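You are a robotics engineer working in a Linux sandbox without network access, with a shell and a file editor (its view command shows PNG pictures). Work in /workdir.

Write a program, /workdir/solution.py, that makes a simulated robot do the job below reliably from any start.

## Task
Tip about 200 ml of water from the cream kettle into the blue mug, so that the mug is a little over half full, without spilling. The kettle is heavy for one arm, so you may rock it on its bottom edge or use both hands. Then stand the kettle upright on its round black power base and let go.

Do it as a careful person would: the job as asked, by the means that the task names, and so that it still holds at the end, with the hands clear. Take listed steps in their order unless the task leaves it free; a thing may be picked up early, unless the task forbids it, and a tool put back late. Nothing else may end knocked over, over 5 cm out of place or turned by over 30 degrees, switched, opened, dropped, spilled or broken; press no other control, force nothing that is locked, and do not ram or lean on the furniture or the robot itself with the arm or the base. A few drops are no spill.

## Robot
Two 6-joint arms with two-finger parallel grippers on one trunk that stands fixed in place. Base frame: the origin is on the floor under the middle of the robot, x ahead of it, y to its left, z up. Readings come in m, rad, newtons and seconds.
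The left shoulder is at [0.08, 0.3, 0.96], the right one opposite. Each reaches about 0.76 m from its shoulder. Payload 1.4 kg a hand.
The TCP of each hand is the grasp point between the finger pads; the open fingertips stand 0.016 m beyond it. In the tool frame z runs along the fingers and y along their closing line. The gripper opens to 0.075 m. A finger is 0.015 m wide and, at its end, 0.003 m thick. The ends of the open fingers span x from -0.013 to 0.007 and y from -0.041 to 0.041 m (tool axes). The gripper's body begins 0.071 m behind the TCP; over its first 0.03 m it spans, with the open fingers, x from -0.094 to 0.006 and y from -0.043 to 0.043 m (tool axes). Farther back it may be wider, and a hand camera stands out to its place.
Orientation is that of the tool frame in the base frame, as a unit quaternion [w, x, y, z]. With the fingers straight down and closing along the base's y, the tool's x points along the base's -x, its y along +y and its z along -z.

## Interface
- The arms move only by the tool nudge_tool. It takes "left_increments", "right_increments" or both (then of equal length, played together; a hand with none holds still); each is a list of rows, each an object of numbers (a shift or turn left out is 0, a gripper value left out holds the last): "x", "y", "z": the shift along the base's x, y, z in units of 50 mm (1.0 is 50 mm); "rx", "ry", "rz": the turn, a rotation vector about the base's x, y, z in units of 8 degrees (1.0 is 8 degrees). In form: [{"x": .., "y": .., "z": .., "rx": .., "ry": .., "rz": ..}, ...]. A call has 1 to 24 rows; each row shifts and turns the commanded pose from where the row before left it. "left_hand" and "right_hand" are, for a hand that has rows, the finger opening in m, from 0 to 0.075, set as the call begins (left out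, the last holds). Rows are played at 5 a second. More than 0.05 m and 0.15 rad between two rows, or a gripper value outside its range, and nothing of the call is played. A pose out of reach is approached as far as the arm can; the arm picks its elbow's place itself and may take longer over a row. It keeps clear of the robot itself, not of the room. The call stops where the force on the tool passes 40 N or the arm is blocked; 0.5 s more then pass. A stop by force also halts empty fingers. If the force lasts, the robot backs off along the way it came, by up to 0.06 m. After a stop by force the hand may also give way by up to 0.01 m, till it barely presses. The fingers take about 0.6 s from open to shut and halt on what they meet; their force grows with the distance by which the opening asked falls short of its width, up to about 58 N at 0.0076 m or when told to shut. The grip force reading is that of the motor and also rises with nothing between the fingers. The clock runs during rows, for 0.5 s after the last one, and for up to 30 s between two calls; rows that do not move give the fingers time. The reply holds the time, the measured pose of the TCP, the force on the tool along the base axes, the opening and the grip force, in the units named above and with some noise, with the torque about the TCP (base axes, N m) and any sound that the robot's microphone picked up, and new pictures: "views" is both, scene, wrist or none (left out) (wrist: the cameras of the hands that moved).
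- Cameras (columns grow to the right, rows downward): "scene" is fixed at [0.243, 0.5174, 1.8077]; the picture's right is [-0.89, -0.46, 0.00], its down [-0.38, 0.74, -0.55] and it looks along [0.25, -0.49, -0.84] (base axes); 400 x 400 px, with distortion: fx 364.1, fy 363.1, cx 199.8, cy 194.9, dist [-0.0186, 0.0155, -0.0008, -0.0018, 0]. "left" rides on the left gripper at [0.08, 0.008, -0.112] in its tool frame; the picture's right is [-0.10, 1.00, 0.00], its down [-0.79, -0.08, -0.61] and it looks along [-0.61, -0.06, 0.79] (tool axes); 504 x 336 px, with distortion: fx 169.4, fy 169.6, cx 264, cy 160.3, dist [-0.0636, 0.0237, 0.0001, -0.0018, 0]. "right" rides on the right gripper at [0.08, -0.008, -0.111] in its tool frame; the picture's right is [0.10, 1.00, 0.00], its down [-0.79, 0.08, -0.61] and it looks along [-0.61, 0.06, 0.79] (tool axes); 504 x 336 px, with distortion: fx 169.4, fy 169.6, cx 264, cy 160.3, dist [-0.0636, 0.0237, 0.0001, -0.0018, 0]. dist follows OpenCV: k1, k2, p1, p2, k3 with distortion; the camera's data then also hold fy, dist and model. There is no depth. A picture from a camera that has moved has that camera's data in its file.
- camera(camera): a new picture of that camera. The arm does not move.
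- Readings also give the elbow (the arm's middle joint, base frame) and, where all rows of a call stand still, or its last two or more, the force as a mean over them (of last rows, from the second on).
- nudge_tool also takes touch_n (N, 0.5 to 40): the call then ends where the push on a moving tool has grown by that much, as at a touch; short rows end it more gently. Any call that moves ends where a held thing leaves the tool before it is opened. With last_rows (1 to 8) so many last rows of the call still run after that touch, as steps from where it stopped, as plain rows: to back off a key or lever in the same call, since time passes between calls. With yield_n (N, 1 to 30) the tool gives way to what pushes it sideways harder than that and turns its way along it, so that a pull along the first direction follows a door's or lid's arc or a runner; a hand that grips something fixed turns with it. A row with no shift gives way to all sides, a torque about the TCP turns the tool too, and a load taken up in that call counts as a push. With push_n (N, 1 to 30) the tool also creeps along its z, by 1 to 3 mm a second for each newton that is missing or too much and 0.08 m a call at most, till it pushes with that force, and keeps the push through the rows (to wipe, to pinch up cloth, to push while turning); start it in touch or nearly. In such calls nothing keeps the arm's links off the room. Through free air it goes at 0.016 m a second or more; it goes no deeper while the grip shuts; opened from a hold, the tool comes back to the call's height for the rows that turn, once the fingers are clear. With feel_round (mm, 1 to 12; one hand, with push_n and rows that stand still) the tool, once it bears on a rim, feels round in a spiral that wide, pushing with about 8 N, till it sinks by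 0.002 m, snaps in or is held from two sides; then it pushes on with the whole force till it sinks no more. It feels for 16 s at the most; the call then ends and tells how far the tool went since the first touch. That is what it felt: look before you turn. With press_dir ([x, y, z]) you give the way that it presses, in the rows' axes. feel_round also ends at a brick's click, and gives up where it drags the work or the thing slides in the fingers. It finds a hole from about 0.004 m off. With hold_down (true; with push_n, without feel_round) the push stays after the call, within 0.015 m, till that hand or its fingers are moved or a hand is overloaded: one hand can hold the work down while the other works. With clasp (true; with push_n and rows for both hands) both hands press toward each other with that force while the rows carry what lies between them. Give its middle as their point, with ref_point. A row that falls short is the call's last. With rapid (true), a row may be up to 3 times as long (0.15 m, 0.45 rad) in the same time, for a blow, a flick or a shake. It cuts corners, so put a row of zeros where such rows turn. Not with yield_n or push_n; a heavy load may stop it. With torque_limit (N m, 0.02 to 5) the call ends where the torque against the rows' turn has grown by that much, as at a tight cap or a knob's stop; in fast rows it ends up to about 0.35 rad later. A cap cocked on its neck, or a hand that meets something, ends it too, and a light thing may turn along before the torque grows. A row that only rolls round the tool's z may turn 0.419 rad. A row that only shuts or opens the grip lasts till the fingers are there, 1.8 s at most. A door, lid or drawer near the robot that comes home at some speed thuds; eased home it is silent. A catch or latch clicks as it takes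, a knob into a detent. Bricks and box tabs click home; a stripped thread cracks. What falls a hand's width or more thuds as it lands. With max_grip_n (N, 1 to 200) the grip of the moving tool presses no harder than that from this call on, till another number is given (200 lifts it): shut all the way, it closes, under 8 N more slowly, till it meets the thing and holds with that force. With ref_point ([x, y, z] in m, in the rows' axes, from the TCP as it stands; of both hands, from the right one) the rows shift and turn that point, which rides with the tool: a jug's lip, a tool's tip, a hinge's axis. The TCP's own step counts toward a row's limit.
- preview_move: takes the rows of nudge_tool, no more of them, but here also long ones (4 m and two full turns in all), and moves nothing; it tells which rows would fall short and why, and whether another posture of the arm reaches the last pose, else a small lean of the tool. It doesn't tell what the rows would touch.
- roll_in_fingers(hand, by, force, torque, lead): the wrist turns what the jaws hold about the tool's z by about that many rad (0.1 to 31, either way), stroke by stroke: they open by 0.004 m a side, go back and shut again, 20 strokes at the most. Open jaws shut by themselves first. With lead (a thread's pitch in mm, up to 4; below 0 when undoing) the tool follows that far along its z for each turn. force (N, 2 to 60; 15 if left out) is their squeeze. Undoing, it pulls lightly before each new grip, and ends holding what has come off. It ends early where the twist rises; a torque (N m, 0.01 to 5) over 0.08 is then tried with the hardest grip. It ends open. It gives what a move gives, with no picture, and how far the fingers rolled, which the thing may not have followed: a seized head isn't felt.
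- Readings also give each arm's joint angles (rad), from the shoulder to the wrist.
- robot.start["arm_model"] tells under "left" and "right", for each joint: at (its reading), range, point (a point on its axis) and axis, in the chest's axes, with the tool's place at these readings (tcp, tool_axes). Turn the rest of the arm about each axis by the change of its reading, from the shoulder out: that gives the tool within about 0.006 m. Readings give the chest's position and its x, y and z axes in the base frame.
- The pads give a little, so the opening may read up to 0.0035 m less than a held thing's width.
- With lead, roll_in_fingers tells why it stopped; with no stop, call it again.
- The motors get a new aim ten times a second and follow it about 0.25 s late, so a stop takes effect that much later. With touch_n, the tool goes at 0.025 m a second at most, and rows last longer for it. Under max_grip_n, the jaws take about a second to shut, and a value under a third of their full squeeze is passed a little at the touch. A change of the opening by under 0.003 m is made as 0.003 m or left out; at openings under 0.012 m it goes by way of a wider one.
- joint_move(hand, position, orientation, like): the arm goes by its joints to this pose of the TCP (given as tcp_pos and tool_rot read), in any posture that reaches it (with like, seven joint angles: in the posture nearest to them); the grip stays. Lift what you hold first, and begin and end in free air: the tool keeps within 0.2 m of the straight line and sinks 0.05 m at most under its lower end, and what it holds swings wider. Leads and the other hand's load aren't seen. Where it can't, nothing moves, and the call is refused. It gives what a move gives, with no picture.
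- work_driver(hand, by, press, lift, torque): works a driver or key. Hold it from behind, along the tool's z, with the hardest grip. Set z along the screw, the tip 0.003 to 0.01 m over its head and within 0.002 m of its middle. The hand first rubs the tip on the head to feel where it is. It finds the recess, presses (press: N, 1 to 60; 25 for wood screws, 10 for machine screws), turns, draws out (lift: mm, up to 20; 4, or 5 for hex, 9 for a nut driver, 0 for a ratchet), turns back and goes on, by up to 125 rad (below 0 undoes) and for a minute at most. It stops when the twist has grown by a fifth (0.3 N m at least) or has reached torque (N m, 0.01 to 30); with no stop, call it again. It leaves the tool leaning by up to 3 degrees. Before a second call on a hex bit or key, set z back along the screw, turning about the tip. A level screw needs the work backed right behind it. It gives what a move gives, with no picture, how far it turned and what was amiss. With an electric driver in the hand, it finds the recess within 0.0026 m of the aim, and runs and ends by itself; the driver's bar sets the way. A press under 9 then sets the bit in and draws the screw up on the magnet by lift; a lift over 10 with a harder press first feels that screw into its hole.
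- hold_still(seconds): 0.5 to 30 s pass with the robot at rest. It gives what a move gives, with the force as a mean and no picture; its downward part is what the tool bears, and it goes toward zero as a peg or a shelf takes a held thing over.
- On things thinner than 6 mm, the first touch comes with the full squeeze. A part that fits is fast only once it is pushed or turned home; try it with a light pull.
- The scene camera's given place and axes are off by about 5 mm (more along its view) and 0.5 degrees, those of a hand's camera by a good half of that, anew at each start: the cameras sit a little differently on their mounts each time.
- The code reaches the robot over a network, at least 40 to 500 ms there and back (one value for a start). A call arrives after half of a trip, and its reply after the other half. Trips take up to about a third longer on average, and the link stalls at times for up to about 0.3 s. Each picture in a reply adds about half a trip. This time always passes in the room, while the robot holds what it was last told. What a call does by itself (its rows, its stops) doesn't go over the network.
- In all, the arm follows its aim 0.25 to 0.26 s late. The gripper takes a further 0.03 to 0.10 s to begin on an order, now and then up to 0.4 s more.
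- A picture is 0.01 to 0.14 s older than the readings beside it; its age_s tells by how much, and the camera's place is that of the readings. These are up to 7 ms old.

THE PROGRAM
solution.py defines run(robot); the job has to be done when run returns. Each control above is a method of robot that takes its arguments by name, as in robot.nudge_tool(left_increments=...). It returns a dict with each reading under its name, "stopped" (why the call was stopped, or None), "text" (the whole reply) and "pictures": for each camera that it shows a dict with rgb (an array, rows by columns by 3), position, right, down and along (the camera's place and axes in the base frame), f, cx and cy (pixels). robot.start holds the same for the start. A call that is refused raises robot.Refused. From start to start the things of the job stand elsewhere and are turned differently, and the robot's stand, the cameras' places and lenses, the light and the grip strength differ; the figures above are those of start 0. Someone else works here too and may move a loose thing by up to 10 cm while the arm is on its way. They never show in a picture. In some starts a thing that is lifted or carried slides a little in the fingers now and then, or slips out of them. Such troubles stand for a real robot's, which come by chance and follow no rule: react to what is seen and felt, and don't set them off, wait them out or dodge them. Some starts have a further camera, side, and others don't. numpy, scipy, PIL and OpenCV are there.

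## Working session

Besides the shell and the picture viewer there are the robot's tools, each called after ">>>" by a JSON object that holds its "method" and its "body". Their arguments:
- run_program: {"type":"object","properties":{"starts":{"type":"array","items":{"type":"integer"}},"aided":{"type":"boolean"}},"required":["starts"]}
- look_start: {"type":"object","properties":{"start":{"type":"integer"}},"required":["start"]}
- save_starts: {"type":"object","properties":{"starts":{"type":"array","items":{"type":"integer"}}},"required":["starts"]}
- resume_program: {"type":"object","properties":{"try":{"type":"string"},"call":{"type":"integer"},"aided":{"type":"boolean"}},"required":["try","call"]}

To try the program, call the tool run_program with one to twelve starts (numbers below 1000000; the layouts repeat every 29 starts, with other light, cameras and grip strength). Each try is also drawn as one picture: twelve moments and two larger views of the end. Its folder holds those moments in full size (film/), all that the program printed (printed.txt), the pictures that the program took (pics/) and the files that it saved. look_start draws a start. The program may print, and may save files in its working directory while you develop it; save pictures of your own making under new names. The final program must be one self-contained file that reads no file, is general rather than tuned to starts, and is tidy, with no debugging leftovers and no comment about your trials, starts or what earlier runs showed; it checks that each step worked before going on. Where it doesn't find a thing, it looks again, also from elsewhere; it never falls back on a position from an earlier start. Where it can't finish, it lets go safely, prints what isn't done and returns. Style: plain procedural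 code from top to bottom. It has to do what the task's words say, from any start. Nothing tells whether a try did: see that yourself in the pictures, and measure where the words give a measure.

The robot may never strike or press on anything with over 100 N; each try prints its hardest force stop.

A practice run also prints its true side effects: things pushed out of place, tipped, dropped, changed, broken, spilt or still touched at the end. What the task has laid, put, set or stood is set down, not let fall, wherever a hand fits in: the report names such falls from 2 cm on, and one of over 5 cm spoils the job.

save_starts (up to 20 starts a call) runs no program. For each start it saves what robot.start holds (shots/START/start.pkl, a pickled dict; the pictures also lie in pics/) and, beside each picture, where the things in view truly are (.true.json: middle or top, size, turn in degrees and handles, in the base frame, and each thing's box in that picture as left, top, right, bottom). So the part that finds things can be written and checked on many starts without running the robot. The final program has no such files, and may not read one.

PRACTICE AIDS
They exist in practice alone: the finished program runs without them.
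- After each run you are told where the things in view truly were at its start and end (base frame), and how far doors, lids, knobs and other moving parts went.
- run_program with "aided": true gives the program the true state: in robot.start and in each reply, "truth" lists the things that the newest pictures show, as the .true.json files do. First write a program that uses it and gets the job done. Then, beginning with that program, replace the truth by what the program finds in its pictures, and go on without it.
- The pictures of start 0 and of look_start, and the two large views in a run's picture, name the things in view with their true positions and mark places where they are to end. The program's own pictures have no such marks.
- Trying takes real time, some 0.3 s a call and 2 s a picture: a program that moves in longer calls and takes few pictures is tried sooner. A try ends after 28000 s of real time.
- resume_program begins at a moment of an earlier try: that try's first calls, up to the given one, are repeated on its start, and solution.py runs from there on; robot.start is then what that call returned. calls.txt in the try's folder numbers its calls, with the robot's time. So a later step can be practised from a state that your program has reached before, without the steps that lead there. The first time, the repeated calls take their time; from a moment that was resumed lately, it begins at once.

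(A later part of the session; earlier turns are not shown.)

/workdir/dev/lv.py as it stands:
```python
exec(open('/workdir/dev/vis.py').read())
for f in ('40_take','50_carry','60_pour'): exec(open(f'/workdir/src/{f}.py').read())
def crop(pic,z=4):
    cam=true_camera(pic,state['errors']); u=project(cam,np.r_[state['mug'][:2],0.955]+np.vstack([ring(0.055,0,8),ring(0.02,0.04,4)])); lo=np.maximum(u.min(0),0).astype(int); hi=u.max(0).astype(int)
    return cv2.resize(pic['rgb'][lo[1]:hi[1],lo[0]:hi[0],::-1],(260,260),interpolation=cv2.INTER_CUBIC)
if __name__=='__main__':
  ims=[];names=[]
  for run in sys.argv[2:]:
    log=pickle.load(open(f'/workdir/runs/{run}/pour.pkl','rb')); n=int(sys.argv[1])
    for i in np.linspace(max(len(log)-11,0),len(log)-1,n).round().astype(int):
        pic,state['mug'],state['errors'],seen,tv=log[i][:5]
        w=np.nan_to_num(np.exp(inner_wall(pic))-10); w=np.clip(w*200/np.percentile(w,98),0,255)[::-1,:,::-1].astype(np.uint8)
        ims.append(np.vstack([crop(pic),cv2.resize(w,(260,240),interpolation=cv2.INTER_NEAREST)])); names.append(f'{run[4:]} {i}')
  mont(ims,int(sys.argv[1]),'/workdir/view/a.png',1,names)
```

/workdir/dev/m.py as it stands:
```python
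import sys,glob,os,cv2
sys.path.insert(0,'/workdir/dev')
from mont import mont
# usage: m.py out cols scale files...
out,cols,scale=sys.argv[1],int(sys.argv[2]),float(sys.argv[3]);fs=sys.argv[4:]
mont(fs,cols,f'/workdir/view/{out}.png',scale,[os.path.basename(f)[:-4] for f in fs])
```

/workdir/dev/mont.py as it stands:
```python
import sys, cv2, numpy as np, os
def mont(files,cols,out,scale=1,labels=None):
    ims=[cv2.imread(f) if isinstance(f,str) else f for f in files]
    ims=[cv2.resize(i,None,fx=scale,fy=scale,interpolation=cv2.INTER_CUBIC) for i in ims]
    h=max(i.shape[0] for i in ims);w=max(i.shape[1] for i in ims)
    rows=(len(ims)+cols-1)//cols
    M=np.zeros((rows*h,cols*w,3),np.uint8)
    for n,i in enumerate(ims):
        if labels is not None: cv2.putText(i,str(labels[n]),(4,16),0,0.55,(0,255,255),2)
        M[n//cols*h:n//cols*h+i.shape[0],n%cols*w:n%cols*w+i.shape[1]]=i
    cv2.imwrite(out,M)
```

>>> {"method": "run_program", "body": {"starts": [200,201,202,203,204,205,206,207,208,209]}}

```text
start 200: the program ran to its end; ended at 295 s after 189 calls; force stops 0; side effects: none; picture: runs/073_start200/film.png
truly, at the start (base frame, m): kettle middle [0.76, 0.037, 0.974], turned -90.0 degrees; mug middle [0.44, 0.1, 0.907], turned -173.0 degrees; kettle base middle [0.76, 0.068, 0.871], turned -90.0 degrees; ukulele g string middle [0.428, -0.278, 0.929], slid to -0.0 (shut 0.0, open 0.003); bench tuner power key middle [0.564, -0.246, 0.882], slid to -0.0 (shut 0.0, open 0.002); ukulele c string middle [0.417, -0.278, 0.929], slid to -0.0 (shut 0.0, open 0.003); ukulele e string middle [0.405, -0.277, 0.929], slid to -0.0 (shut 0.0, open 0.003); ukulele a string middle [0.394, -0.277, 0.929], slid to -0.0 (shut 0.0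, open 0.003); bench tuner middle [0.56, -0.2, 0.87], turned -90.0 degrees; metronome tempo knob middle [0.622, -0.21, 0.896], turned to 135.0 degrees (shut 0.0, open 270.0); ukulele middle [0.41, -0.291, 0.894], turned 178.0 degrees; foam windscreen middle [0.54, -0.48, 0.889]; ukulele g peg middle [0.446, -0.48, 0.898], turned to -0.0 degrees (shut -180.0, open 180.0); metronome run knob middle [0.622, -0.15, 0.896], turned to 0.0 degrees (shut 0.0, open 90.0); metronome rod middle [0.641, -0.18, 0.99], turned to -0.0 degrees (shut -30.0, open 30.0); parts scale middle [0.71, -0.36, 0.871], turned -90.0 degrees
truly, at the end (base frame, m): kettle middle [0.737, 0.053, 0.974], turned -140.0 degrees; mug middle [0.44, 0.1, 0.907], turned -173.0 degrees; kettle base middle [0.76, 0.068, 0.871], turned -90.0 degrees; ukulele a peg middle [0.362, -0.477, 0.898], turned to 0.0 degrees (shut -180.0, open 180.0); ukulele e peg middle [0.36, -0.513, 0.898], turned to 0.0 degrees (shut -180.0, open 180.0); ukulele g peg middle [0.446, -0.48, 0.898], turned to -0.0 degrees (shut -180.0, open 180.0); ukulele a string middle [0.394, -0.277, 0.929], slid to -0.0 (shut 0.0, open 0.003); ukulele c peg middle [0.445, -0.516, 0.898], turned to -0.0 degrees (shut -180.0, open 180.0); ukulele e string middle [0.405, -0.277, 0.929], slid to -0.0 (shut 0.0, open 0.003); ukulele c string middle [0.417, -0.278, 0.929], slid to -0.0 (shut 0.0, open 0.003); ukulele g string middle [0.428, -0.278, 0.929], slid to -0.0 (shut 0.0, open 0.003); hand microphone middle [0.39, -0.679, 0.884], turned 95.0 degrees; foam windscreen middle [0.54, -0.48, 0.889]; hand microphone middle [0.49, -0.669, 0.884], turned 88.0 degrees; ukulele middle [0.41, -0.291, 0.894], turned 178.0 degrees; bench tuner power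 key middle [0.564, -0.246, 0.882], slid to -0.0 (shut 0.0, open 0.002)
truly, parts that move: ukulele g string slides from 0 (shut) to 3 (open) mm: -0 at the start, -0 to -0 on the way, -0 at the end; bench tuner power key slides from 0 (shut) to 2 (open) mm: -0 at the start, -0 to -0 on the way, -0 at the end; ukulele c string slides from 0 (shut) to 3 (open) mm: -0 at the start, -0 to -0 on the way, -0 at the end; ukulele e string slides from 0 (shut) to 3 (open) mm: -0 at the start, -0 to -0 on the way, -0 at the end; ukulele a string slides from 0 (shut) to 3 (open) mm: -0 at the start, -0 to -0 on the way, -0 at the end; metronome tempo knob turns from 0 (shut) to 270 (open) degrees: 135 at the start, 135 to 135 on the way, 135 at the end; ukulele g peg turns from -180 (shut) to 180 (open) degrees: -0 at the start, -0 to -0 on the way, -0 at the end; metronome run knob turns from 0 (shut) to 90 (open) degrees: 0 at the start, 0 to 0 on the way, 0 at the end
Done: the kettle is on its base, and the water is seen to stand 64 mm high in the mug.

start 201: the program ran to its end; ended at 309 s after 206 calls; force stops 0; side effects: none; picture: runs/073_start201/film.png
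truly, at the start (base frame, m): kettle middle [0.76, -0.063, 0.974], turned -90.0 degrees; mug middle [0.4, 0.041, 0.907], turned 154.0 degrees; kettle base middle [0.76, -0.032, 0.871], turned -90.0 degrees; ukulele a string middle [0.394, -0.377, 0.929], slid to -0.0 (shut 0.0, open 0.003); ukulele e string middle [0.405, -0.377, 0.929], slid to -0.0 (shut 0.0, open 0.003); ukulele c string middle [0.417, -0.378, 0.929], slid to -0.0 (shut 0.0, open 0.003); ukulele g string middle [0.428, -0.378, 0.929], slid to -0.0 (shut 0.0, open 0.003); ukulele e peg middle [0.36, -0.613, 0.898], turned to 0.0 degrees (shut -180.0, open 180.0); ukulele g peg middle [0.446, -0.58, 0.898], turned to -0.0 degrees (shut -180.0, open 180.0); ukulele c peg middle [0.445, -0.616, 0.898], turned to -0.0 degrees (shut -180.0, open 180.0); ukulele middle [0.41, -0.391, 0.894], turned 178.0 degrees; foam windscreen middle [0.54, -0.58, 0.889]; hand microphone middle [0.39, -0.779, 0.884], turned 95.0 degrees; bench tuner power key middle [0.564, -0.346, 0.882], slid to -0.0 (shut 0.0, open 0.002); bench tuner middle [0.56, -0.3, 0.87], turned -90.0 degrees; cleaning sponge middle [0.56, 0.03, 0.875]
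truly, at the end (base frame, m): kettle middle [0.737, -0.05, 0.974], turned -148.0 degrees; mug middle [0.4, 0.041, 0.907], turned 154.0 degrees; kettle base middle [0.761, -0.033, 0.871], turned -91.0 degrees; ukulele a string middle [0.394, -0.377, 0.929], slid to -0.0 (shut 0.0, open 0.003); ukulele e string middle [0.405, -0.377, 0.929], slid to -0.0 (shut 0.0, open 0.003); ukulele c string middle [0.417, -0.378, 0.929], slid to -0.0 (shut 0.0, open 0.003); ukulele g string middle [0.428, -0.378, 0.929], slid to -0.0 (shut 0.0, open 0.003); ukulele a peg middle [0.362, -0.577, 0.898], turned to 0.0 degrees (shut -180.0, open 180.0); ukulele e peg middle [0.36, -0.613, 0.898], turned to 0.0 degrees (shut -180.0, open 180.0); ukulele g peg middle [0.446, -0.58, 0.898], turned to -0.0 degrees (shut -180.0, open 180.0); ukulele c peg middle [0.445, -0.616, 0.898], turned to -0.0 degrees (shut -180.0, open 180.0); ukulele middle [0.41, -0.391, 0.894], turned 178.0 degrees; foam windscreen middle [0.54, -0.58, 0.889]; bench tuner power key middle [0.564, -0.346, 0.882], slid to -0.0 (shut 0.0, open 0.002); hand microphone middle [0.39, -0.779, 0.884], turned 95.0 degrees; bench tuner middle [0.56, -0.3, 0.87], turned -90.0 degrees
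truly, parts that move: ukulele a string slides from 0 (shut) to 3 (open) mm: -0 at the start, -0 to -0 on the way, -0 at the end; ukulele e string slides from 0 (shut) to 3 (open) mm: -0 at the start, -0 to -0 on the way, -0 at the end; ukulele c string slides from 0 (shut) to 3 (open) mm: -0 at the start, -0 to -0 on the way, -0 at the end; ukulele g string slides from 0 (shut) to 3 (open) mm: -0 at the start, -0 to -0 on the way, -0 at the end; ukulele e peg turns from -180 (shut) to 180 (open) degrees: 0 at the start, 0 to 0 on the way, 0 at the end; ukulele g peg turns from -180 (shut) to 180 (open) degrees: -0 at the start, -0 to -0 on the way, -0 at the end; ukulele c peg turns from -180 (shut) to 180 (open) degrees: -0 at the start, -0 to -0 on the way, -0 at the end; bench tuner power key slides from 0 (shut) to 2 (open) mm: -0 at the start, -0 to -0 on the way, -0 at the end
Done: the kettle is on its base, and the water is seen to stand 61 mm high in the mug.

start 202: the program ran to its end; ended at 433 s after 264 calls; force stops 0; side effects: none; picture: runs/073_start202/film.png
truly, at the start (base frame, m): kettle middle [0.794, 0.068, 0.974], turned -45.0 degrees; mug middle [0.476, -0.163, 0.907], turned -57.0 degrees; kettle base middle [0.772, 0.091, 0.871], turned -45.0 degrees; ukulele middle [0.779, -0.41, 0.894], turned -137.0 degrees; cleaning sponge middle [0.587, -0.007, 0.875]; plug middle [0.511, 0.61, 0.886], turned -45.0 degrees; tap head middle [0.585, 0.514, 1.009], turned to 0.0 degrees (shut 0.0, open 85.0); ukulele a string middle [0.757, -0.412, 0.929], slid to -0.0 (shut 0.0, open 0.003); ukulele e string middle [0.765, -0.404, 0.929], slid to -0.0 (shut 0.0, open 0.003); ukulele c string middle [0.774, -0.397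, 0.929], slid to -0.0 (shut 0.0, open 0.003); ukulele g string middle [0.782, -0.389, 0.929], slid to -0.0 (shut 0.0, open 0.003); picks drawer middle [0.748, -0.242, 0.66], slid to 0.0 (shut 0.0, open 0.35); bench tuner middle [0.82, -0.24, 0.87], turned -45.0 degrees; kettle switch middle [0.743, -0.017, 0.898], turned to 0.0 degrees (shut 0.0, open 14.0)
truly, at the end (base frame, m): kettle middle [0.751, 0.075, 0.974], turned -139.0 degrees; mug middle [0.476, -0.163, 0.907], turned -57.0 degrees; kettle base middle [0.773, 0.09, 0.871], turned -45.0 degrees; tap head middle [0.585, 0.514, 1.009], turned to 0.0 degrees (shut 0.0, open 85.0); room light switch rocker middle [0.414, 0.768, 1.243], turned to 7.0 degrees (shut -7.0, open 7.0); plug middle [0.511, 0.61, 0.886], turned -45.0 degrees
truly, parts that move: tap head turns from 0 (shut) to 85 (open) degrees: 0 at the start, 0 to 0 on the way, 0 at the end; ukulele a string slides from 0 (shut) to 3 (open) mm: -0 at the start, -0 to -0 on the way, -0 at the end; ukulele e string slides from 0 (shut) to 3 (open) mm: -0 at the start, -0 to -0 on the way, -0 at the end; ukulele c string slides from 0 (shut) to 3 (open) mm: -0 at the start, -0 to -0 on the way, -0 at the end; ukulele g string slides from 0 (shut) to 3 (open) mm: -0 at the start, -0 to -0 on the way, -0 at the end; picks drawer slides from 0 (shut) to 350 (open) mm: 0 at the start, 0 to 0 on the way, 0 at the end; kettle switch turns from 0 (shut) to 14 (open) degrees: 0 at the start, 0 to 0 on the way, 0 at the end; room light switch rocker turns from -7 (shut) to 7 (open) degrees: 7 at the start, 7 to 7 on the way, 7 at the end
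Done: the kettle is on its base, and the water is seen to stand 62 mm high in the mug.

start 203: the program ran to its end; ended at 305 s after 191 calls; force stops 0; side effects: none; picture: runs/073_start203/film.png
truly, at the start (base frame, m): kettle middle [0.794, 0.139, 0.974], turned -45.0 degrees; mug middle [0.434, -0.067, 0.907], turned -178.0 degrees; kettle base middle [0.772, 0.161, 0.871], turned -45.0 degrees; cleaning sponge middle [0.587, 0.064, 0.875]; ukulele middle [0.779, -0.339, 0.894], turned -137.0 degrees; tap head middle [0.585, 0.585, 1.009], turned to 0.0 degrees (shut 0.0, open 85.0); ukulele a string middle [0.757, -0.342, 0.929], slid to -0.0 (shut 0.0, open 0.003); ukulele e string middle [0.765, -0.334, 0.929], slid to -0.0 (shut 0.0, open 0.003); guitar pick middle [0.631, -0.131, 0.643], turned 22.0 degrees; ukulele c string middle [0.774, -0.326, 0.929], slid to -0.0 (shut 0.0, open 0.003); ukulele g string middle [0.782, -0.318, 0.929], slid to -0.0 (shut 0.0, open 0.003); plug middle [0.511, 0.68, 0.886], turned -45.0 degrees; kettle switch middle [0.743, 0.054, 0.898], turned to 0.0 degrees (shut 0.0, open 14.0); picks drawer middle [0.748, -0.171, 0.66], slid to 0.0 (shut 0.0, open 0.35); kettle lid middle [0.775, 0.159, 1.075], turned to -0.0 degrees (shut 0.0, open 82.0); bench tuner middle [0.82, -0.17, 0.87], turned -45.0 degrees
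truly, at the end (base frame, m): kettle middle [0.751, 0.143, 0.974], turned -136.0 degrees; mug middle [0.434, -0.067, 0.907], turned -178.0 degrees; kettle base middle [0.772, 0.161, 0.871], turned -45.0 degrees; tap head middle [0.585, 0.585, 1.009], turned to 0.0 degrees (shut 0.0, open 85.0); plug middle [0.511, 0.68, 0.886], turned -45.0 degrees; room light switch rocker middle [0.414, 0.838, 1.243], turned to 7.0 degrees (shut -7.0, open 7.0)
truly, parts that move: tap head turns from 0 (shut) to 85 (open) degrees: 0 at the start, 0 to 0 on the way, 0 at the end; ukulele a string slides from 0 (shut) to 3 (open) mm: -0 at the start, -0 to -0 on the way, -0 at the end; ukulele e string slides from 0 (shut) to 3 (open) mm: -0 at the start, -0 to -0 on the way, -0 at the end; ukulele c string slides from 0 (shut) to 3 (open) mm: -0 at the start, -0 to -0 on the way, -0 at the end; ukulele g string slides from 0 (shut) to 3 (open) mm: -0 at the start, -0 to -0 on the way, -0 at the end; kettle switch turns from 0 (shut) to 14 (open) degrees: 0 at the start, 0 to 0 on the way, -0 at the end; picks drawer slides from 0 (shut) to 350 (open) mm: 0 at the start, 0 to 0 on the way, 0 at the end; kettle lid turns from 0 (shut) to 82 (open) degrees: -0 at the start, -0 to 0.3 on the way, -0 at the end
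Done: the kettle is on its base, and the water is seen to stand 56 mm high in the mug.

start 204: the program ran to its end; ended at 339 s after 206 calls; force stops 0; side effects: none; picture: runs/073_start204/film.png
truly, at the start (base frame, m): kettle middle [0.794, 0.068, 0.974], turned -45.0 degrees; mug middle [0.438, -0.121, 0.907], turned 21.0 degrees; kettle base middle [0.772, 0.091, 0.871], turned -45.0 degrees; ukulele middle [0.779, -0.41, 0.894], turned -137.0 degrees; cleaning sponge middle [0.587, -0.007, 0.875]; plug middle [0.511, 0.61, 0.886], turned -45.0 degrees; tap head middle [0.585, 0.514, 1.009], turned to 0.0 degrees (shut 0.0, open 85.0); ukulele a string middle [0.757, -0.412, 0.929], slid to -0.0 (shut 0.0, open 0.003); ukulele e string middle [0.765, -0.404, 0.929], slid to -0.0 (shut 0.0, open 0.003); ukulele c string middle [0.774, -0.397, 0.929], slid to -0.0 (shut 0.0, open 0.003); ukulele g string middle [0.782, -0.389, 0.929], slid to -0.0 (shut 0.0, open 0.003); picks drawer middle [0.748, -0.242, 0.66], slid to 0.0 (shut 0.0, open 0.35); bench tuner middle [0.82, -0.24, 0.87], turned -45.0 degrees; kettle switch middle [0.743, -0.017, 0.898], turned to 0.0 degrees (shut 0.0, open 14.0)
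truly, at the end (base frame, m): kettle middle [0.746, 0.073, 0.974], turned -142.0 degrees; mug middle [0.438, -0.121, 0.907], turned 21.0 degrees; kettle base middle [0.772, 0.089, 0.871], turned -46.0 degrees; tap head middle [0.585, 0.514, 1.009], turned to 0.0 degrees (shut 0.0, open 85.0); plug middle [0.511, 0.61, 0.886], turned -45.0 degrees; room light switch rocker middle [0.414, 0.768, 1.243], turned to 7.0 degrees (shut -7.0, open 7.0)
truly, parts that move: tap head turns from 0 (shut) to 85 (open) degrees: 0 at the start, 0 to 0 on the way, 0 at the end; ukulele a string slides from 0 (shut) to 3 (open) mm: -0 at the start, -0 to -0 on the way, -0 at the end; ukulele e string slides from 0 (shut) to 3 (open) mm: -0 at the start, -0 to -0 on the way, -0 at the end; ukulele c string slides from 0 (shut) to 3 (open) mm: -0 at the start, -0 to -0 on the way, -0 at the end; ukulele g string slides from 0 (shut) to 3 (open) mm: -0 at the start, -0 to -0 on the way, -0 at the end; picks drawer slides from 0 (shut) to 350 (open) mm: 0 at the start, 0 to 0 on the way, 0 at the end; kettle switch turns from 0 (shut) to 14 (open) degrees: 0 at the start, 0 to 0 on the way, 0 at the end; room light switch rocker turns from -7 (shut) to 7 (open) degrees: 7 at the start, 7 to 7 on the way, 7 at the end
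The left arm stopped in row 22 (left hand): the arm was blocked; the commanded pose is now th
The left arm stopped in row 24 (left hand): the arm was blocked; the commanded pose is now th
The left arm stopped in row 14 (left hand): the arm was blocked; the commanded pose is now th
Done: the kettle is on its base, and the water is seen to stand 67 mm high in the mug.

start 205: the program ran to its end; ended at 332 s after 209 calls; force stops 0; side effects: none; picture: runs/073_start205/film.png
truly, at the start (base frame, m): kettle middle [0.794, 0.068, 0.974], turned -45.0 degrees; mug middle [0.451, -0.103, 0.907], turned 45.0 degrees; kettle base middle [0.772, 0.091, 0.871], turned -45.0 degrees; ukulele middle [0.779, -0.41, 0.894], turned -137.0 degrees; cleaning sponge middle [0.587, -0.007, 0.875]; plug middle [0.511, 0.61, 0.886], turned -45.0 degrees; tap head middle [0.585, 0.514, 1.009], turned to 0.0 degrees (shut 0.0, open 85.0); ukulele a string middle [0.757, -0.412, 0.929], slid to -0.0 (shut 0.0, open 0.003); ukulele e string middle [0.765, -0.404, 0.929], slid to -0.0 (shut 0.0, open 0.003); ukulele c string middle [0.774, -0.397, 0.929], slid to -0.0 (shut 0.0, open 0.003); ukulele g string middle [0.782, -0.389, 0.929], slid to -0.0 (shut 0.0, open 0.003); picks drawer middle [0.748, -0.242, 0.66], slid to 0.0 (shut 0.0, open 0.35); bench tuner middle [0.82, -0.24, 0.87], turned -45.0 degrees; kettle switch middle [0.743, -0.017, 0.898], turned to 0.0 degrees (shut 0.0, open 14.0)
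truly, at the end (base frame, m): kettle middle [0.753, 0.068, 0.974], turned -141.0 degrees; mug middle [0.451, -0.103, 0.907], turned 45.0 degrees; kettle base middle [0.773, 0.09, 0.871], turned -45.0 degrees; tap head middle [0.585, 0.514, 1.009], turned to 0.0 degrees (shut 0.0, open 85.0); room light switch rocker middle [0.414, 0.768, 1.243], turned to 7.0 degrees (shut -7.0, open 7.0); plug middle [0.511, 0.61, 0.886], turned -45.0 degrees
truly, parts that move: tap head turns from 0 (shut) to 85 (open) degrees: 0 at the start, 0 to 0 on the way, 0 at the end; ukulele a string slides from 0 (shut) to 3 (open) mm: -0 at the start, -0 to -0 on the way, -0 at the end; ukulele e string slides from 0 (shut) to 3 (open) mm: -0 at the start, -0 to -0 on the way, -0 at the end; ukulele c string slides from 0 (shut) to 3 (open) mm: -0 at the start, -0 to -0 on the way, -0 at the end; ukulele g string slides from 0 (shut) to 3 (open) mm: -0 at the start, -0 to -0 on the way, -0 at the end; picks drawer slides from 0 (shut) to 350 (open) mm: 0 at the start, 0 to 0 on the way, 0 at the end; kettle switch turns from 0 (shut) to 14 (open) degrees: 0 at the start, 0 to 0 on the way, 0 at the end; room light switch rocker turns from -7 (shut) to 7 (open) degrees: 7 at the start, 7 to 7 on the way, 7 at the end
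Done: the kettle is on its base, and the water is seen to stand 57 mm high in the mug.

start 206: the program ran to its end; ended at 413 s after 232 calls; force stops 0; side effects: none; picture: runs/073_start206/film.png
truly, at the start (base frame, m): kettle middle [0.794, 0.068, 0.974], turned -45.0 degrees; mug middle [0.413, -0.136, 0.907], turned 41.0 degrees; kettle base middle [0.772, 0.091, 0.871], turned -45.0 degrees; ukulele middle [0.779, -0.41, 0.894], turned -137.0 degrees; cleaning sponge middle [0.587, -0.007, 0.875]; plug middle [0.511, 0.61, 0.886], turned -45.0 degrees; tap head middle [0.585, 0.514, 1.009], turned to 0.0 degrees (shut 0.0, open 85.0); ukulele a string middle [0.757, -0.412, 0.929], slid to -0.0 (shut 0.0, open 0.003); ukulele e string middle [0.765, -0.404, 0.929], slid to -0.0 (shut 0.0, open 0.003); ukulele c string middle [0.774, -0.397, 0.929], slid to -0.0 (shut 0.0, open 0.003); ukulele g string middle [0.782, -0.389, 0.929], slid to -0.0 (shut 0.0, open 0.003); picks drawer middle [0.748, -0.242, 0.66], slid to 0.0 (shut 0.0, open 0.35); bench tuner middle [0.82, -0.24, 0.87], turned -45.0 degrees; kettle switch middle [0.743, -0.017, 0.898], turned to 0.0 degrees (shut 0.0, open 14.0)
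truly, at the end (base frame, m): kettle middle [0.753, 0.072, 0.974], turned -136.0 degrees; mug middle [0.413, -0.136, 0.907], turned 41.0 degrees; kettle base middle [0.773, 0.09, 0.871], turned -45.0 degrees; tap head middle [0.585, 0.514, 1.009], turned to 0.0 degrees (shut 0.0, open 85.0)
truly, parts that move: tap head turns from 0 (shut) to 85 (open) degrees: 0 at the start, 0 to 0 on the way, 0 at the end; ukulele a string slides from 0 (shut) to 3 (open) mm: -0 at the start, -0 to -0 on the way, -0 at the end; ukulele e string slides from 0 (shut) to 3 (open) mm: -0 at the start, -0 to -0 on the way, -0 at the end; ukulele c string slides from 0 (shut) to 3 (open) mm: -0 at the start, -0 to -0 on the way, -0 at the end; ukulele g string slides from 0 (shut) to 3 (open) mm: -0 at the start, -0 to -0 on the way, -0 at the end; picks drawer slides from 0 (shut) to 350 (open) mm: 0 at the start, 0 to 0 on the way, 0 at the end; kettle switch turns from 0 (shut) to 14 (open) degrees: 0 at the start, 0 to 0 on the way, 0 at the end; kettle lid turns from 0 (shut) to 82 (open) degrees: -0 at the start, -0 to 0.3 on the way, -0 at the end
Done: the kettle is on its base, and the water is seen to stand 61 mm high in the mug.

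start 207: the program ran to its end; ended at 390 s after 247 calls; force stops 0; side effects: none; picture: runs/073_start207/film.png
truly, at the start (base frame, m): kettle middle [0.794, 0.068, 0.974], turned -45.0 degrees; mug middle [0.499, -0.091, 0.907], turned -96.0 degrees; kettle base middle [0.772, 0.091, 0.871], turned -45.0 degrees; ukulele middle [0.779, -0.41, 0.894], turned -137.0 degrees; cleaning sponge middle [0.587, -0.007, 0.875]; plug middle [0.511, 0.61, 0.886], turned -45.0 degrees; tap head middle [0.585, 0.514, 1.009], turned to 0.0 degrees (shut 0.0, open 85.0); ukulele a string middle [0.757, -0.412, 0.929], slid to -0.0 (shut 0.0, open 0.003); ukulele e string middle [0.765, -0.404, 0.929], slid to -0.0 (shut 0.0, open 0.003); ukulele c string middle [0.774, -0.397, 0.929], slid to -0.0 (shut 0.0, open 0.003); ukulele g string middle [0.782, -0.389, 0.929], slid to -0.0 (shut 0.0, open 0.003); picks drawer middle [0.748, -0.242, 0.66], slid to 0.0 (shut 0.0, open 0.35); bench tuner middle [0.82, -0.24, 0.87], turned -45.0 degrees; kettle switch middle [0.743, -0.017, 0.898], turned to 0.0 degrees (shut 0.0, open 14.0)
truly, at the end (base frame, m): kettle middle [0.744, 0.072, 0.974], turned -140.0 degrees; mug middle [0.499, -0.091, 0.907], turned -96.0 degrees; kettle base middle [0.772, 0.09, 0.871], turned -45.0 degrees; tap head middle [0.585, 0.514, 1.009], turned to 0.0 degrees (shut 0.0, open 85.0); room light switch rocker middle [0.414, 0.768, 1.243], turned to 7.0 degrees (shut -7.0, open 7.0); plug middle [0.511, 0.61, 0.886], turned -45.0 degrees
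truly, parts that move: tap head turns from 0 (shut) to 85 (open) degrees: 0 at the start, 0 to 0 on the way, 0 at the end; ukulele a string slides from 0 (shut) to 3 (open) mm: -0 at the start, -0 to -0 on the way, -0 at the end; ukulele e string slides from 0 (shut) to 3 (open) mm: -0 at the start, -0 to -0 on the way, -0 at the end; ukulele c string slides from 0 (shut) to 3 (open) mm: -0 at the start, -0 to -0 on the way, -0 at the end; ukulele g string slides from 0 (shut) to 3 (open) mm: -0 at the start, -0 to -0 on the way, -0 at the end; picks drawer slides from 0 (shut) to 350 (open) mm: 0 at the start, 0 to 0 on the way, 0 at the end; kettle switch turns from 0 (shut) to 14 (open) degrees: 0 at the start, 0 to 0 on the way, -0 at the end; room light switch rocker turns from -7 (shut) to 7 (open) degrees: 7 at the start, 7 to 7 on the way, 7 at the end
Done: the kettle is on its base, and the water is seen to stand 57 mm high in the mug.

start 208: the program ran to its end; ended at 407 s after 232 calls; force stops 0; side effects: none; picture: runs/073_start208/film.png
truly, at the start (base frame, m): kettle middle [0.794, 0.068, 0.974], turned -45.0 degrees; mug middle [0.503, -0.1, 0.907], turned 101.0 degrees; kettle base middle [0.772, 0.091, 0.871], turned -45.0 degrees; ukulele middle [0.779, -0.41, 0.894], turned -137.0 degrees; cleaning sponge middle [0.587, -0.007, 0.875]; plug middle [0.511, 0.61, 0.886], turned -45.0 degrees; tap head middle [0.585, 0.514, 1.009], turned to 0.0 degrees (shut 0.0, open 85.0); ukulele a string middle [0.757, -0.412, 0.929], slid to -0.0 (shut 0.0, open 0.003); ukulele e string middle [0.765, -0.404, 0.929], slid to -0.0 (shut 0.0, open 0.003); ukulele c string middle [0.774, -0.397, 0.929], slid to -0.0 (shut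 0.0, open 0.003); ukulele g string middle [0.782, -0.389, 0.929], slid to -0.0 (shut 0.0, open 0.003); picks drawer middle [0.748, -0.242, 0.66], slid to 0.0 (shut 0.0, open 0.35); bench tuner middle [0.82, -0.24, 0.87], turned -45.0 degrees; kettle switch middle [0.743, -0.017, 0.898], turned to 0.0 degrees (shut 0.0, open 14.0)
truly, at the end (base frame, m): kettle middle [0.753, 0.075, 0.974], turned -139.0 degrees; mug middle [0.503, -0.1, 0.907], turned 101.0 degrees; kettle base middle [0.776, 0.091, 0.871], turned -47.0 degrees; tap head middle [0.585, 0.514, 1.009], turned to 0.0 degrees (shut 0.0, open 85.0); room light switch rocker middle [0.414, 0.768, 1.243], turned to 7.0 degrees (shut -7.0, open 7.0); plug middle [0.511, 0.61, 0.886], turned -45.0 degrees
truly, parts that move: tap head turns from 0 (shut) to 85 (open) degrees: 0 at the start, 0 to 0 on the way, 0 at the end; ukulele a string slides from 0 (shut) to 3 (open) mm: -0 at the start, -0 to -0 on the way, -0 at the end; ukulele e string slides from 0 (shut) to 3 (open) mm: -0 at the start, -0 to -0 on the way, -0 at the end; ukulele c string slides from 0 (shut) to 3 (open) mm: -0 at the start, -0 to -0 on the way, -0 at the end; ukulele g string slides from 0 (shut) to 3 (open) mm: -0 at the start, -0 to -0 on the way, -0 at the end; picks drawer slides from 0 (shut) to 350 (open) mm: 0 at the start, 0 to 0 on the way, 0 at the end; kettle switch turns from 0 (shut) to 14 (open) degrees: 0 at the start, 0 to 0 on the way, 0 at the end; room light switch rocker turns from -7 (shut) to 7 (open) degrees: 7 at the start, 7 to 7 on the way, 7 at the end
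Done: the kettle is on its base, and the water is seen to stand 61 mm high in the mug.

start 209: the program ran to its end; ended at 246 s after 174 calls; force stops 0; side effects: none; picture: runs/073_start209/film.png
truly, at the start (base frame, m): kettle middle [0.76, 0.087, 0.974], turned -90.0 degrees; mug middle [0.382, 0.188, 0.907], turned 48.0 degrees; kettle base middle [0.76, 0.118, 0.871], turned -90.0 degrees; ukulele a string middle [0.394, -0.227, 0.929], slid to -0.0 (shut 0.0, open 0.003); ukulele e string middle [0.405, -0.227, 0.929], slid to -0.0 (shut 0.0, open 0.003); ukulele a peg middle [0.362, -0.427, 0.898], turned to 0.0 degrees (shut -180.0, open 180.0); ukulele c string middle [0.417, -0.228, 0.929], slid to -0.0 (shut 0.0, open 0.003); ukulele g string middle [0.428, -0.228, 0.929], slid to -0.0 (shut 0.0, open 0.003); ukulele e peg middle [0.36, -0.463, 0.898], turned to 0.0 degrees (shut -180.0, open 180.0); ukulele g peg middle [0.446, -0.43, 0.898], turned to -0.0 degrees (shut -180.0, open 180.0); cleaning sponge middle [0.56, 0.18, 0.875]; ukulele c peg middle [0.445, -0.466, 0.898], turned to -0.0 degrees (shut -180.0, open 180.0); ukulele middle [0.41, -0.241, 0.894], turned 178.0 degrees; foam windscreen middle [0.54, -0.43, 0.889]; bench tuner middle [0.56, -0.15, 0.87], turned -90.0 degrees; hand microphone middle [0.39, -0.629, 0.884], turned 95.0 degrees
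truly, at the end (base frame, m): kettle middle [0.74, 0.098, 0.974], turned -134.0 degrees; mug middle [0.382, 0.188, 0.907], turned 48.0 degrees; kettle base middle [0.76, 0.118, 0.871], turned -90.0 degrees; ukulele e peg middle [0.36, -0.463, 0.898], turned to 0.0 degrees (shut -180.0, open 180.0); ukulele a peg middle [0.362, -0.427, 0.898], turned to 0.0 degrees (shut -180.0, open 180.0); ukulele c peg middle [0.445, -0.466, 0.898], turned to -0.0 degrees (shut -180.0, open 180.0); ukulele g peg middle [0.446, -0.43, 0.898], turned to -0.0 degrees (shut -180.0, open 180.0); hand microphone middle [0.39, -0.629, 0.884], turned 95.0 degrees; ukulele a string middle [0.394, -0.227, 0.929], slid to -0.0 (shut 0.0, open 0.003); ukulele e string middle [0.405, -0.227, 0.929], slid to -0.0 (shut 0.0, open 0.003); ukulele c string middle [0.417, -0.228, 0.929], slid to -0.0 (shut 0.0, open 0.003); ukulele g string middle [0.428, -0.228, 0.929], slid to -0.0 (shut 0.0, open 0.003); hand microphone middle [0.49, -0.619, 0.884], turned 88.0 degrees; foam windscreen middle [0.54, -0.43, 0.889]; ukulele middle [0.41, -0.241, 0.894], turned 178.0 degrees
truly, parts that move: ukulele a string slides from 0 (shut) to 3 (open) mm: -0 at the start, -0 to -0 on the way, -0 at the end; ukulele e string slides from 0 (shut) to 3 (open) mm: -0 at the start, -0 to -0 on the way, -0 at the end; ukulele a peg turns from -180 (shut) to 180 (open) degrees: 0 at the start, 0 to 0 on the way, 0 at the end; ukulele c string slides from 0 (shut) to 3 (open) mm: -0 at the start, -0 to -0 on the way, -0 at the end; ukulele g string slides from 0 (shut) to 3 (open) mm: -0 at the start, -0 to -0 on the way, -0 at the end; ukulele e peg turns from -180 (shut) to 180 (open) degrees: 0 at the start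, 0 to 0 on the way, 0 at the end; ukulele g peg turns from -180 (shut) to 180 (open) degrees: -0 at the start, -0 to -0 on the way, -0 at the end; ukulele c peg turns from -180 (shut) to 180 (open) degrees: -0 at the start, -0 to -0 on the way, -0 at the end
Done: the kettle is on its base, and the water is reckoned to stand 61 mm high in the mug.
```

```bash
cd /workdir && ls runs/073_start200/ && ls runs/073_start200/pics | wc -l && ls runs/073_start200/pics | tail -24 | tr '\n' ' ' && cat $(ls runs/073_start200/pics/*right.json | tail -1) | cut -c1-700; echo; ls runs/073_start200/film; tail -25 runs/073_start200/calls.txt | cut -c1-120; cat dev/lv6.py; cat dev/e33.py | head -40
```

```text
calls.txt
film
film.png
pics
printed.txt
solution.py
156
170_scene.json 170_scene.png 172_right.json 172_right.png 173_scene.json 173_scene.png 175_right.json 175_right.png 185_right.json 185_right.png 186_right.json 186_right.png 187_right.json 187_right.png 191_left.json 191_left.png 192_scene.json 192_scene.png 200_scene.json 200_scene.png 204_scene.json 204_scene.png 211_scene.json 211_scene.png {"position": [0.445, -0.0687, 1.1778], "right": [0.3577, 0.1026, 0.9281], "down": [0.8268, -0.4968, -0.2637], "along": [0.4342, 0.8618, -0.2626], "f": 169.4, "cx": 264.0, "cy": 160.3, "fy": 169.6, "dist": [-0.0636, 0.0237, 0.0001, -0.0018, 0], "model": "radial", "age_s": 0.05}

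00_0s.png
01_28s.png
02_66s.png
03_94s.png
04_124s.png
05_162s.png
06_218s.png
07_229s.png
08_236s.png
09_240s.png
10_267s.png
11_295s.png
165 250.9 s camera
166 251.0 s camera
167 256.7 s nudge_tool
168 258.1 s nudge_tool
169 258.1 s camera
170 260.2 s camera
171 261.6 s joint_move
172 262.4 s joint_move
173 263.3 s joint_move
174 264.1 s joint_move
175 265.0 s joint_move
176 265.9 s joint_move
177 266.7 s joint_move
178 266.8 s camera
179 272.1 s nudge_tool
180 277.5 s nudge_tool
181 280.4 s nudge_tool
182 280.5 s camera
183 281.8 s nudge_tool
184 283.6 s nudge_tool
185 286.8 s nudge_tool
186 288.5 s nudge_tool
187 293.9 s nudge_tool
188 295.1 s nudge_tool
189 295.1 s camera
exec(open('/workdir/dev/lv.py').read().split("if __name__")[0])
import warnings; warnings.simplefilter('ignore')
ims=[];names=[]
for a in sys.argv[1:]:
    run,idx=a.split(':'); run=glob.glob(f'/workdir/runs/{run.replace("_","_start")}')[0]
    log=pickle.load(open(f'{run}/pour.pkl','rb'))
    for i in map(int,idx.split(',')):
        pic,state['mug'],state['errors'],seen,tv=log[i][:5]
        w=np.nan_to_num(np.exp(inner_wall(pic))-10); w=np.clip(w*200/np.percentile(w,98),0,255)[::-1,:,::-1].astype(np.uint8)
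        ims.append(np.vstack([cv2.resize(crop(pic),(200,200)),cv2.resize(w,(200,160),interpolation=cv2.INTER_NEAREST)])); names.append(f'{a.split(":")[0]} {i} {tv/DEG:.0f}')
mont(ims,8,'/workdir/view/a.png',1,names)
def run(robot):
    robot = begin(robot); side = 'right'; m = state['mug']
    sight_mug(robot, side); p = look(robot, side); print(water_level(p))
    pickle.dump([({k: v for k, v in p.items() if k != 'layers'}, state['mug'], state['errors'], 0, 0)], open('pour.pkl', 'wb'))
    H = hand(50 * DEG, 60 * DEG)
    move(robot, side, np.r_[m[0] - 0.02, m[1] - 0.11, 1.05], H); move(robot, side, np.r_[m[0] - 0.02, m[1] - 0.1, 0.935], H)
    move(robot, side, np.r_[m[0] - 0.01, m[1] + 0.08, 0.935], H); robot.hold_still(seconds=8)
```

View /workdir/runs/073_start204/film.png

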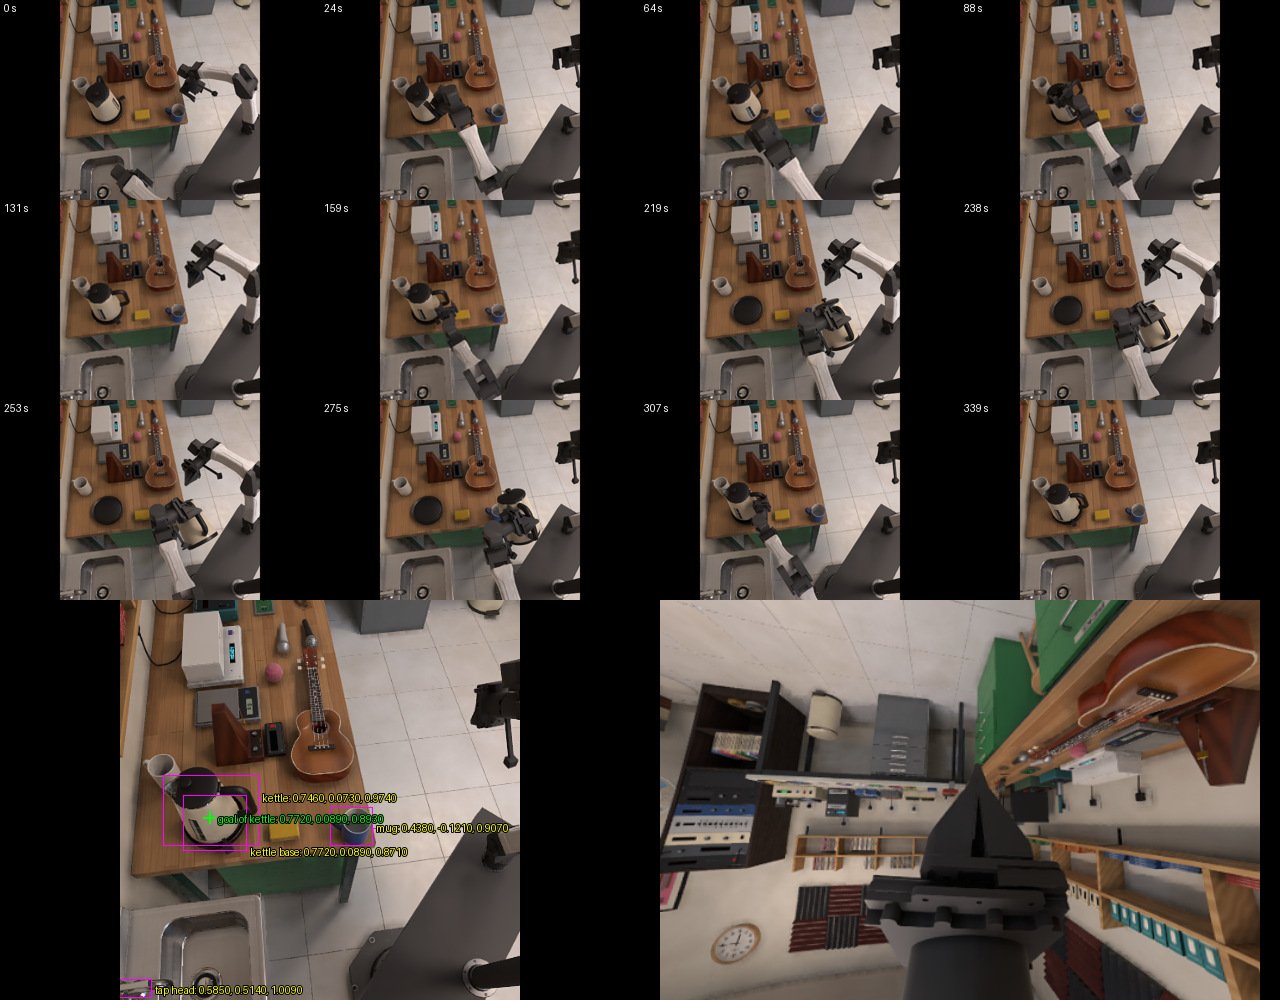

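```bash
cd /workdir && cat runs/073_start204/printed.txt | cut -c1-200; ls runs/073_start204/film; python dev/m.py view/a.png 3 1.3 runs/073_start204/film/0[6-9]* runs/073_start204/film/1*; ls runs/073_start204/pics | grep png | tail -32 | tr '\n' ' '; cat dev/lv.py | head -40
```

```text
The left arm stopped in row 22 (left hand): the arm was blocked; the commanded pose is now th
The left arm stopped in row 24 (left hand): the arm was blocked; the commanded pose is now th
The left arm stopped in row 14 (left hand): the arm was blocked; the commanded pose is now th
Done: the kettle is on its base, and the water is seen to stand 67 mm high in the mug.
00_0s.png
01_24s.png
02_64s.png
03_88s.png
04_131s.png
05_159s.png
06_219s.png
07_238s.png
08_253s.png
09_275s.png
10_307s.png
11_339s.png
151_side.png 152_scene.png 154_right.png 155_side.png 156_scene.png 158_right.png 159_side.png 160_scene.png 162_right.png 163_side.png 164_scene.png 166_right.png 167_side.png 168_scene.png 170_right.png 171_side.png 172_scene.png 174_right.png 175_side.png 176_scene.png 178_right.png 188_right.png 189_right.png 190_right.png 193_left.png 194_scene.png 208_scene.png 209_side.png 215_scene.png 216_left.png 221_scene.png 228_scene.png exec(open('/workdir/dev/vis.py').read())
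for f in ('40_take','50_carry','60_pour'): exec(open(f'/workdir/src/{f}.py').read())
def crop(pic,z=4):
    cam=true_camera(pic,state['errors']); u=project(cam,np.r_[state['mug'][:2],0.955]+np.vstack([ring(0.055,0,8),ring(0.02,0.04,4)])); lo=np.maximum(u.min(0),0).astype(int); hi=u.max(0).astype(int)
    return cv2.resize(pic['rgb'][lo[1]:hi[1],lo[0]:hi[0],::-1],(260,260),interpolation=cv2.INTER_CUBIC)
if __name__=='__main__':
  ims=[];names=[]
  for run in sys.argv[2:]:
    log=pickle.load(open(f'/workdir/runs/{run}/pour.pkl','rb')); n=int(sys.argv[1])
    for i in np.linspace(max(len(log)-11,0),len(log)-1,n).round().astype(int):
        pic,state['mug'],state['errors'],seen,tv=log[i][:5]
        w=np.nan_to_num(np.exp(inner_wall(pic))-10); w=np.clip(w*200/np.percentile(w,98),0,255)[::-1,:,::-1].astype(np.uint8)
        ims.append(np.vstack([crop(pic),cv2.resize(w,(260,240),interpolation=cv2.INTER_NEAREST)])); names.append(f'{run[4:]} {i}')
  mont(ims,int(sys.argv[1]),'/workdir/view/a.png',1,names)
```

View /workdir/view/a.png

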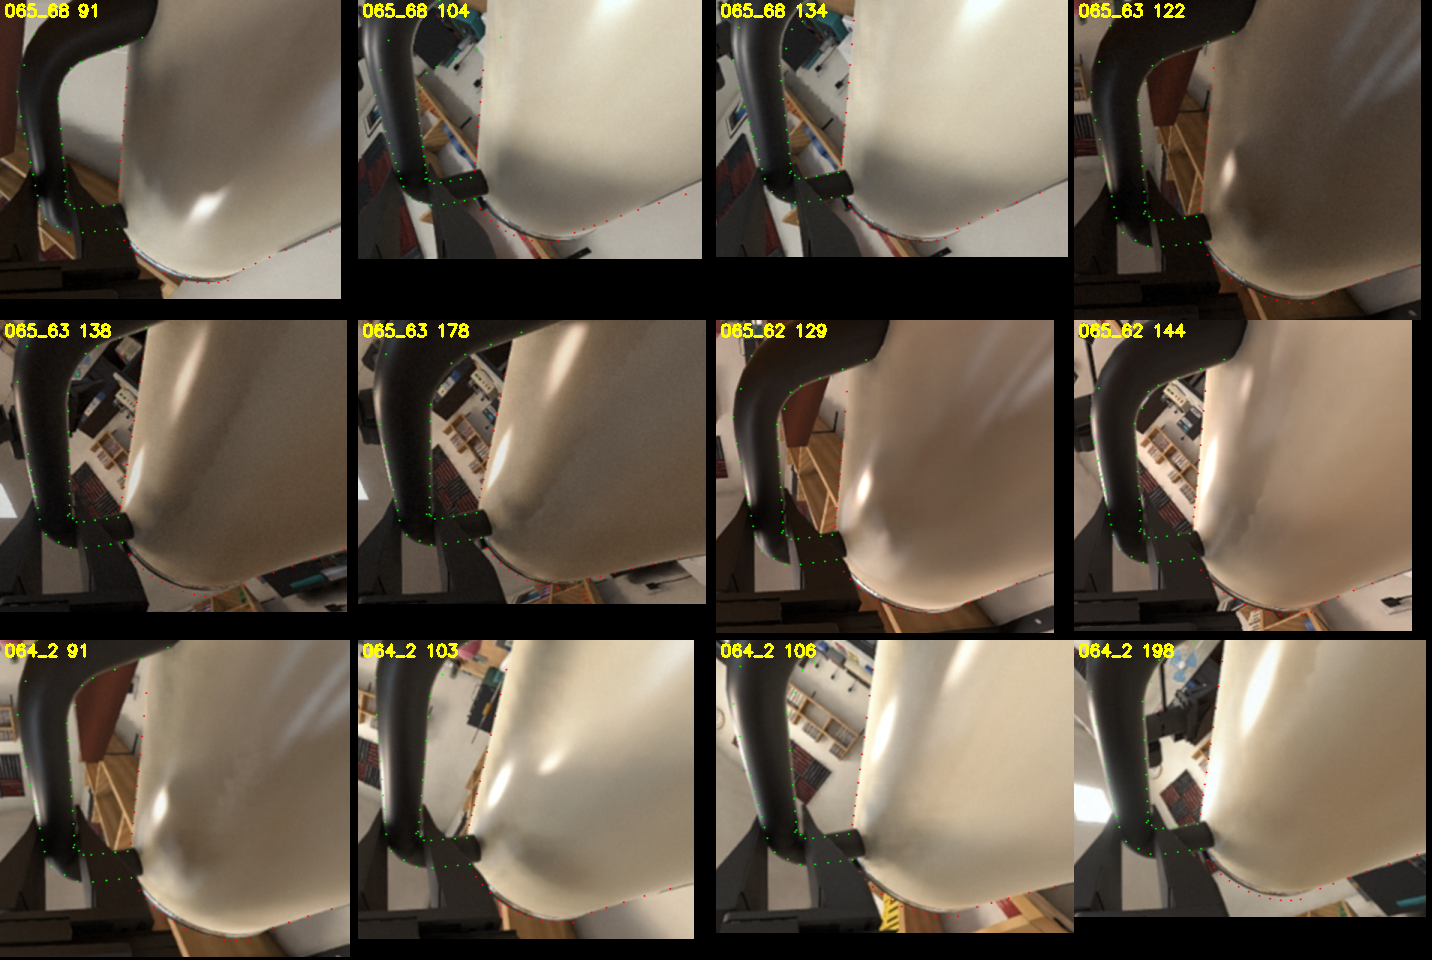

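```bash
cd /workdir && cat dev/m.py; cat > /tmp/mm.py <<'EOF'
import cv2,sys,numpy as np,glob
fs=sorted(glob.glob('/workdir/runs/073_start204/film/*'))[6:11]
ims=[cv2.imread(f) for f in fs]; print([i.shape for i in ims])
ims=[cv2.resize(i[180:380,170:370],(400,400),interpolation=cv2.INTER_CUBIC) for i in ims]
ims.append(cv2.resize(cv2.imread('/workdir/runs/073_start204/pics/190_right.png'),(600,400))[:,:400])
cv2.imwrite('/workdir/view/b.png',np.vstack([np.hstack(ims[:3]),np.hstack(ims[3:])]))
EOF
python /tmp/mm.py
```

```text
import sys,glob,os,cv2
sys.path.insert(0,'/workdir/dev')
from mont import mont
# usage: m.py out cols scale files...
out,cols,scale=sys.argv[1],int(sys.argv[2]),float(sys.argv[3]);fs=sys.argv[4:]
mont(fs,cols,f'/workdir/view/{out}.png',scale,[os.path.basename(f)[:-4] for f in fs])
[(400, 640, 3), (400, 640, 3), (400, 640, 3), (400, 640, 3), (400, 640, 3)]
```

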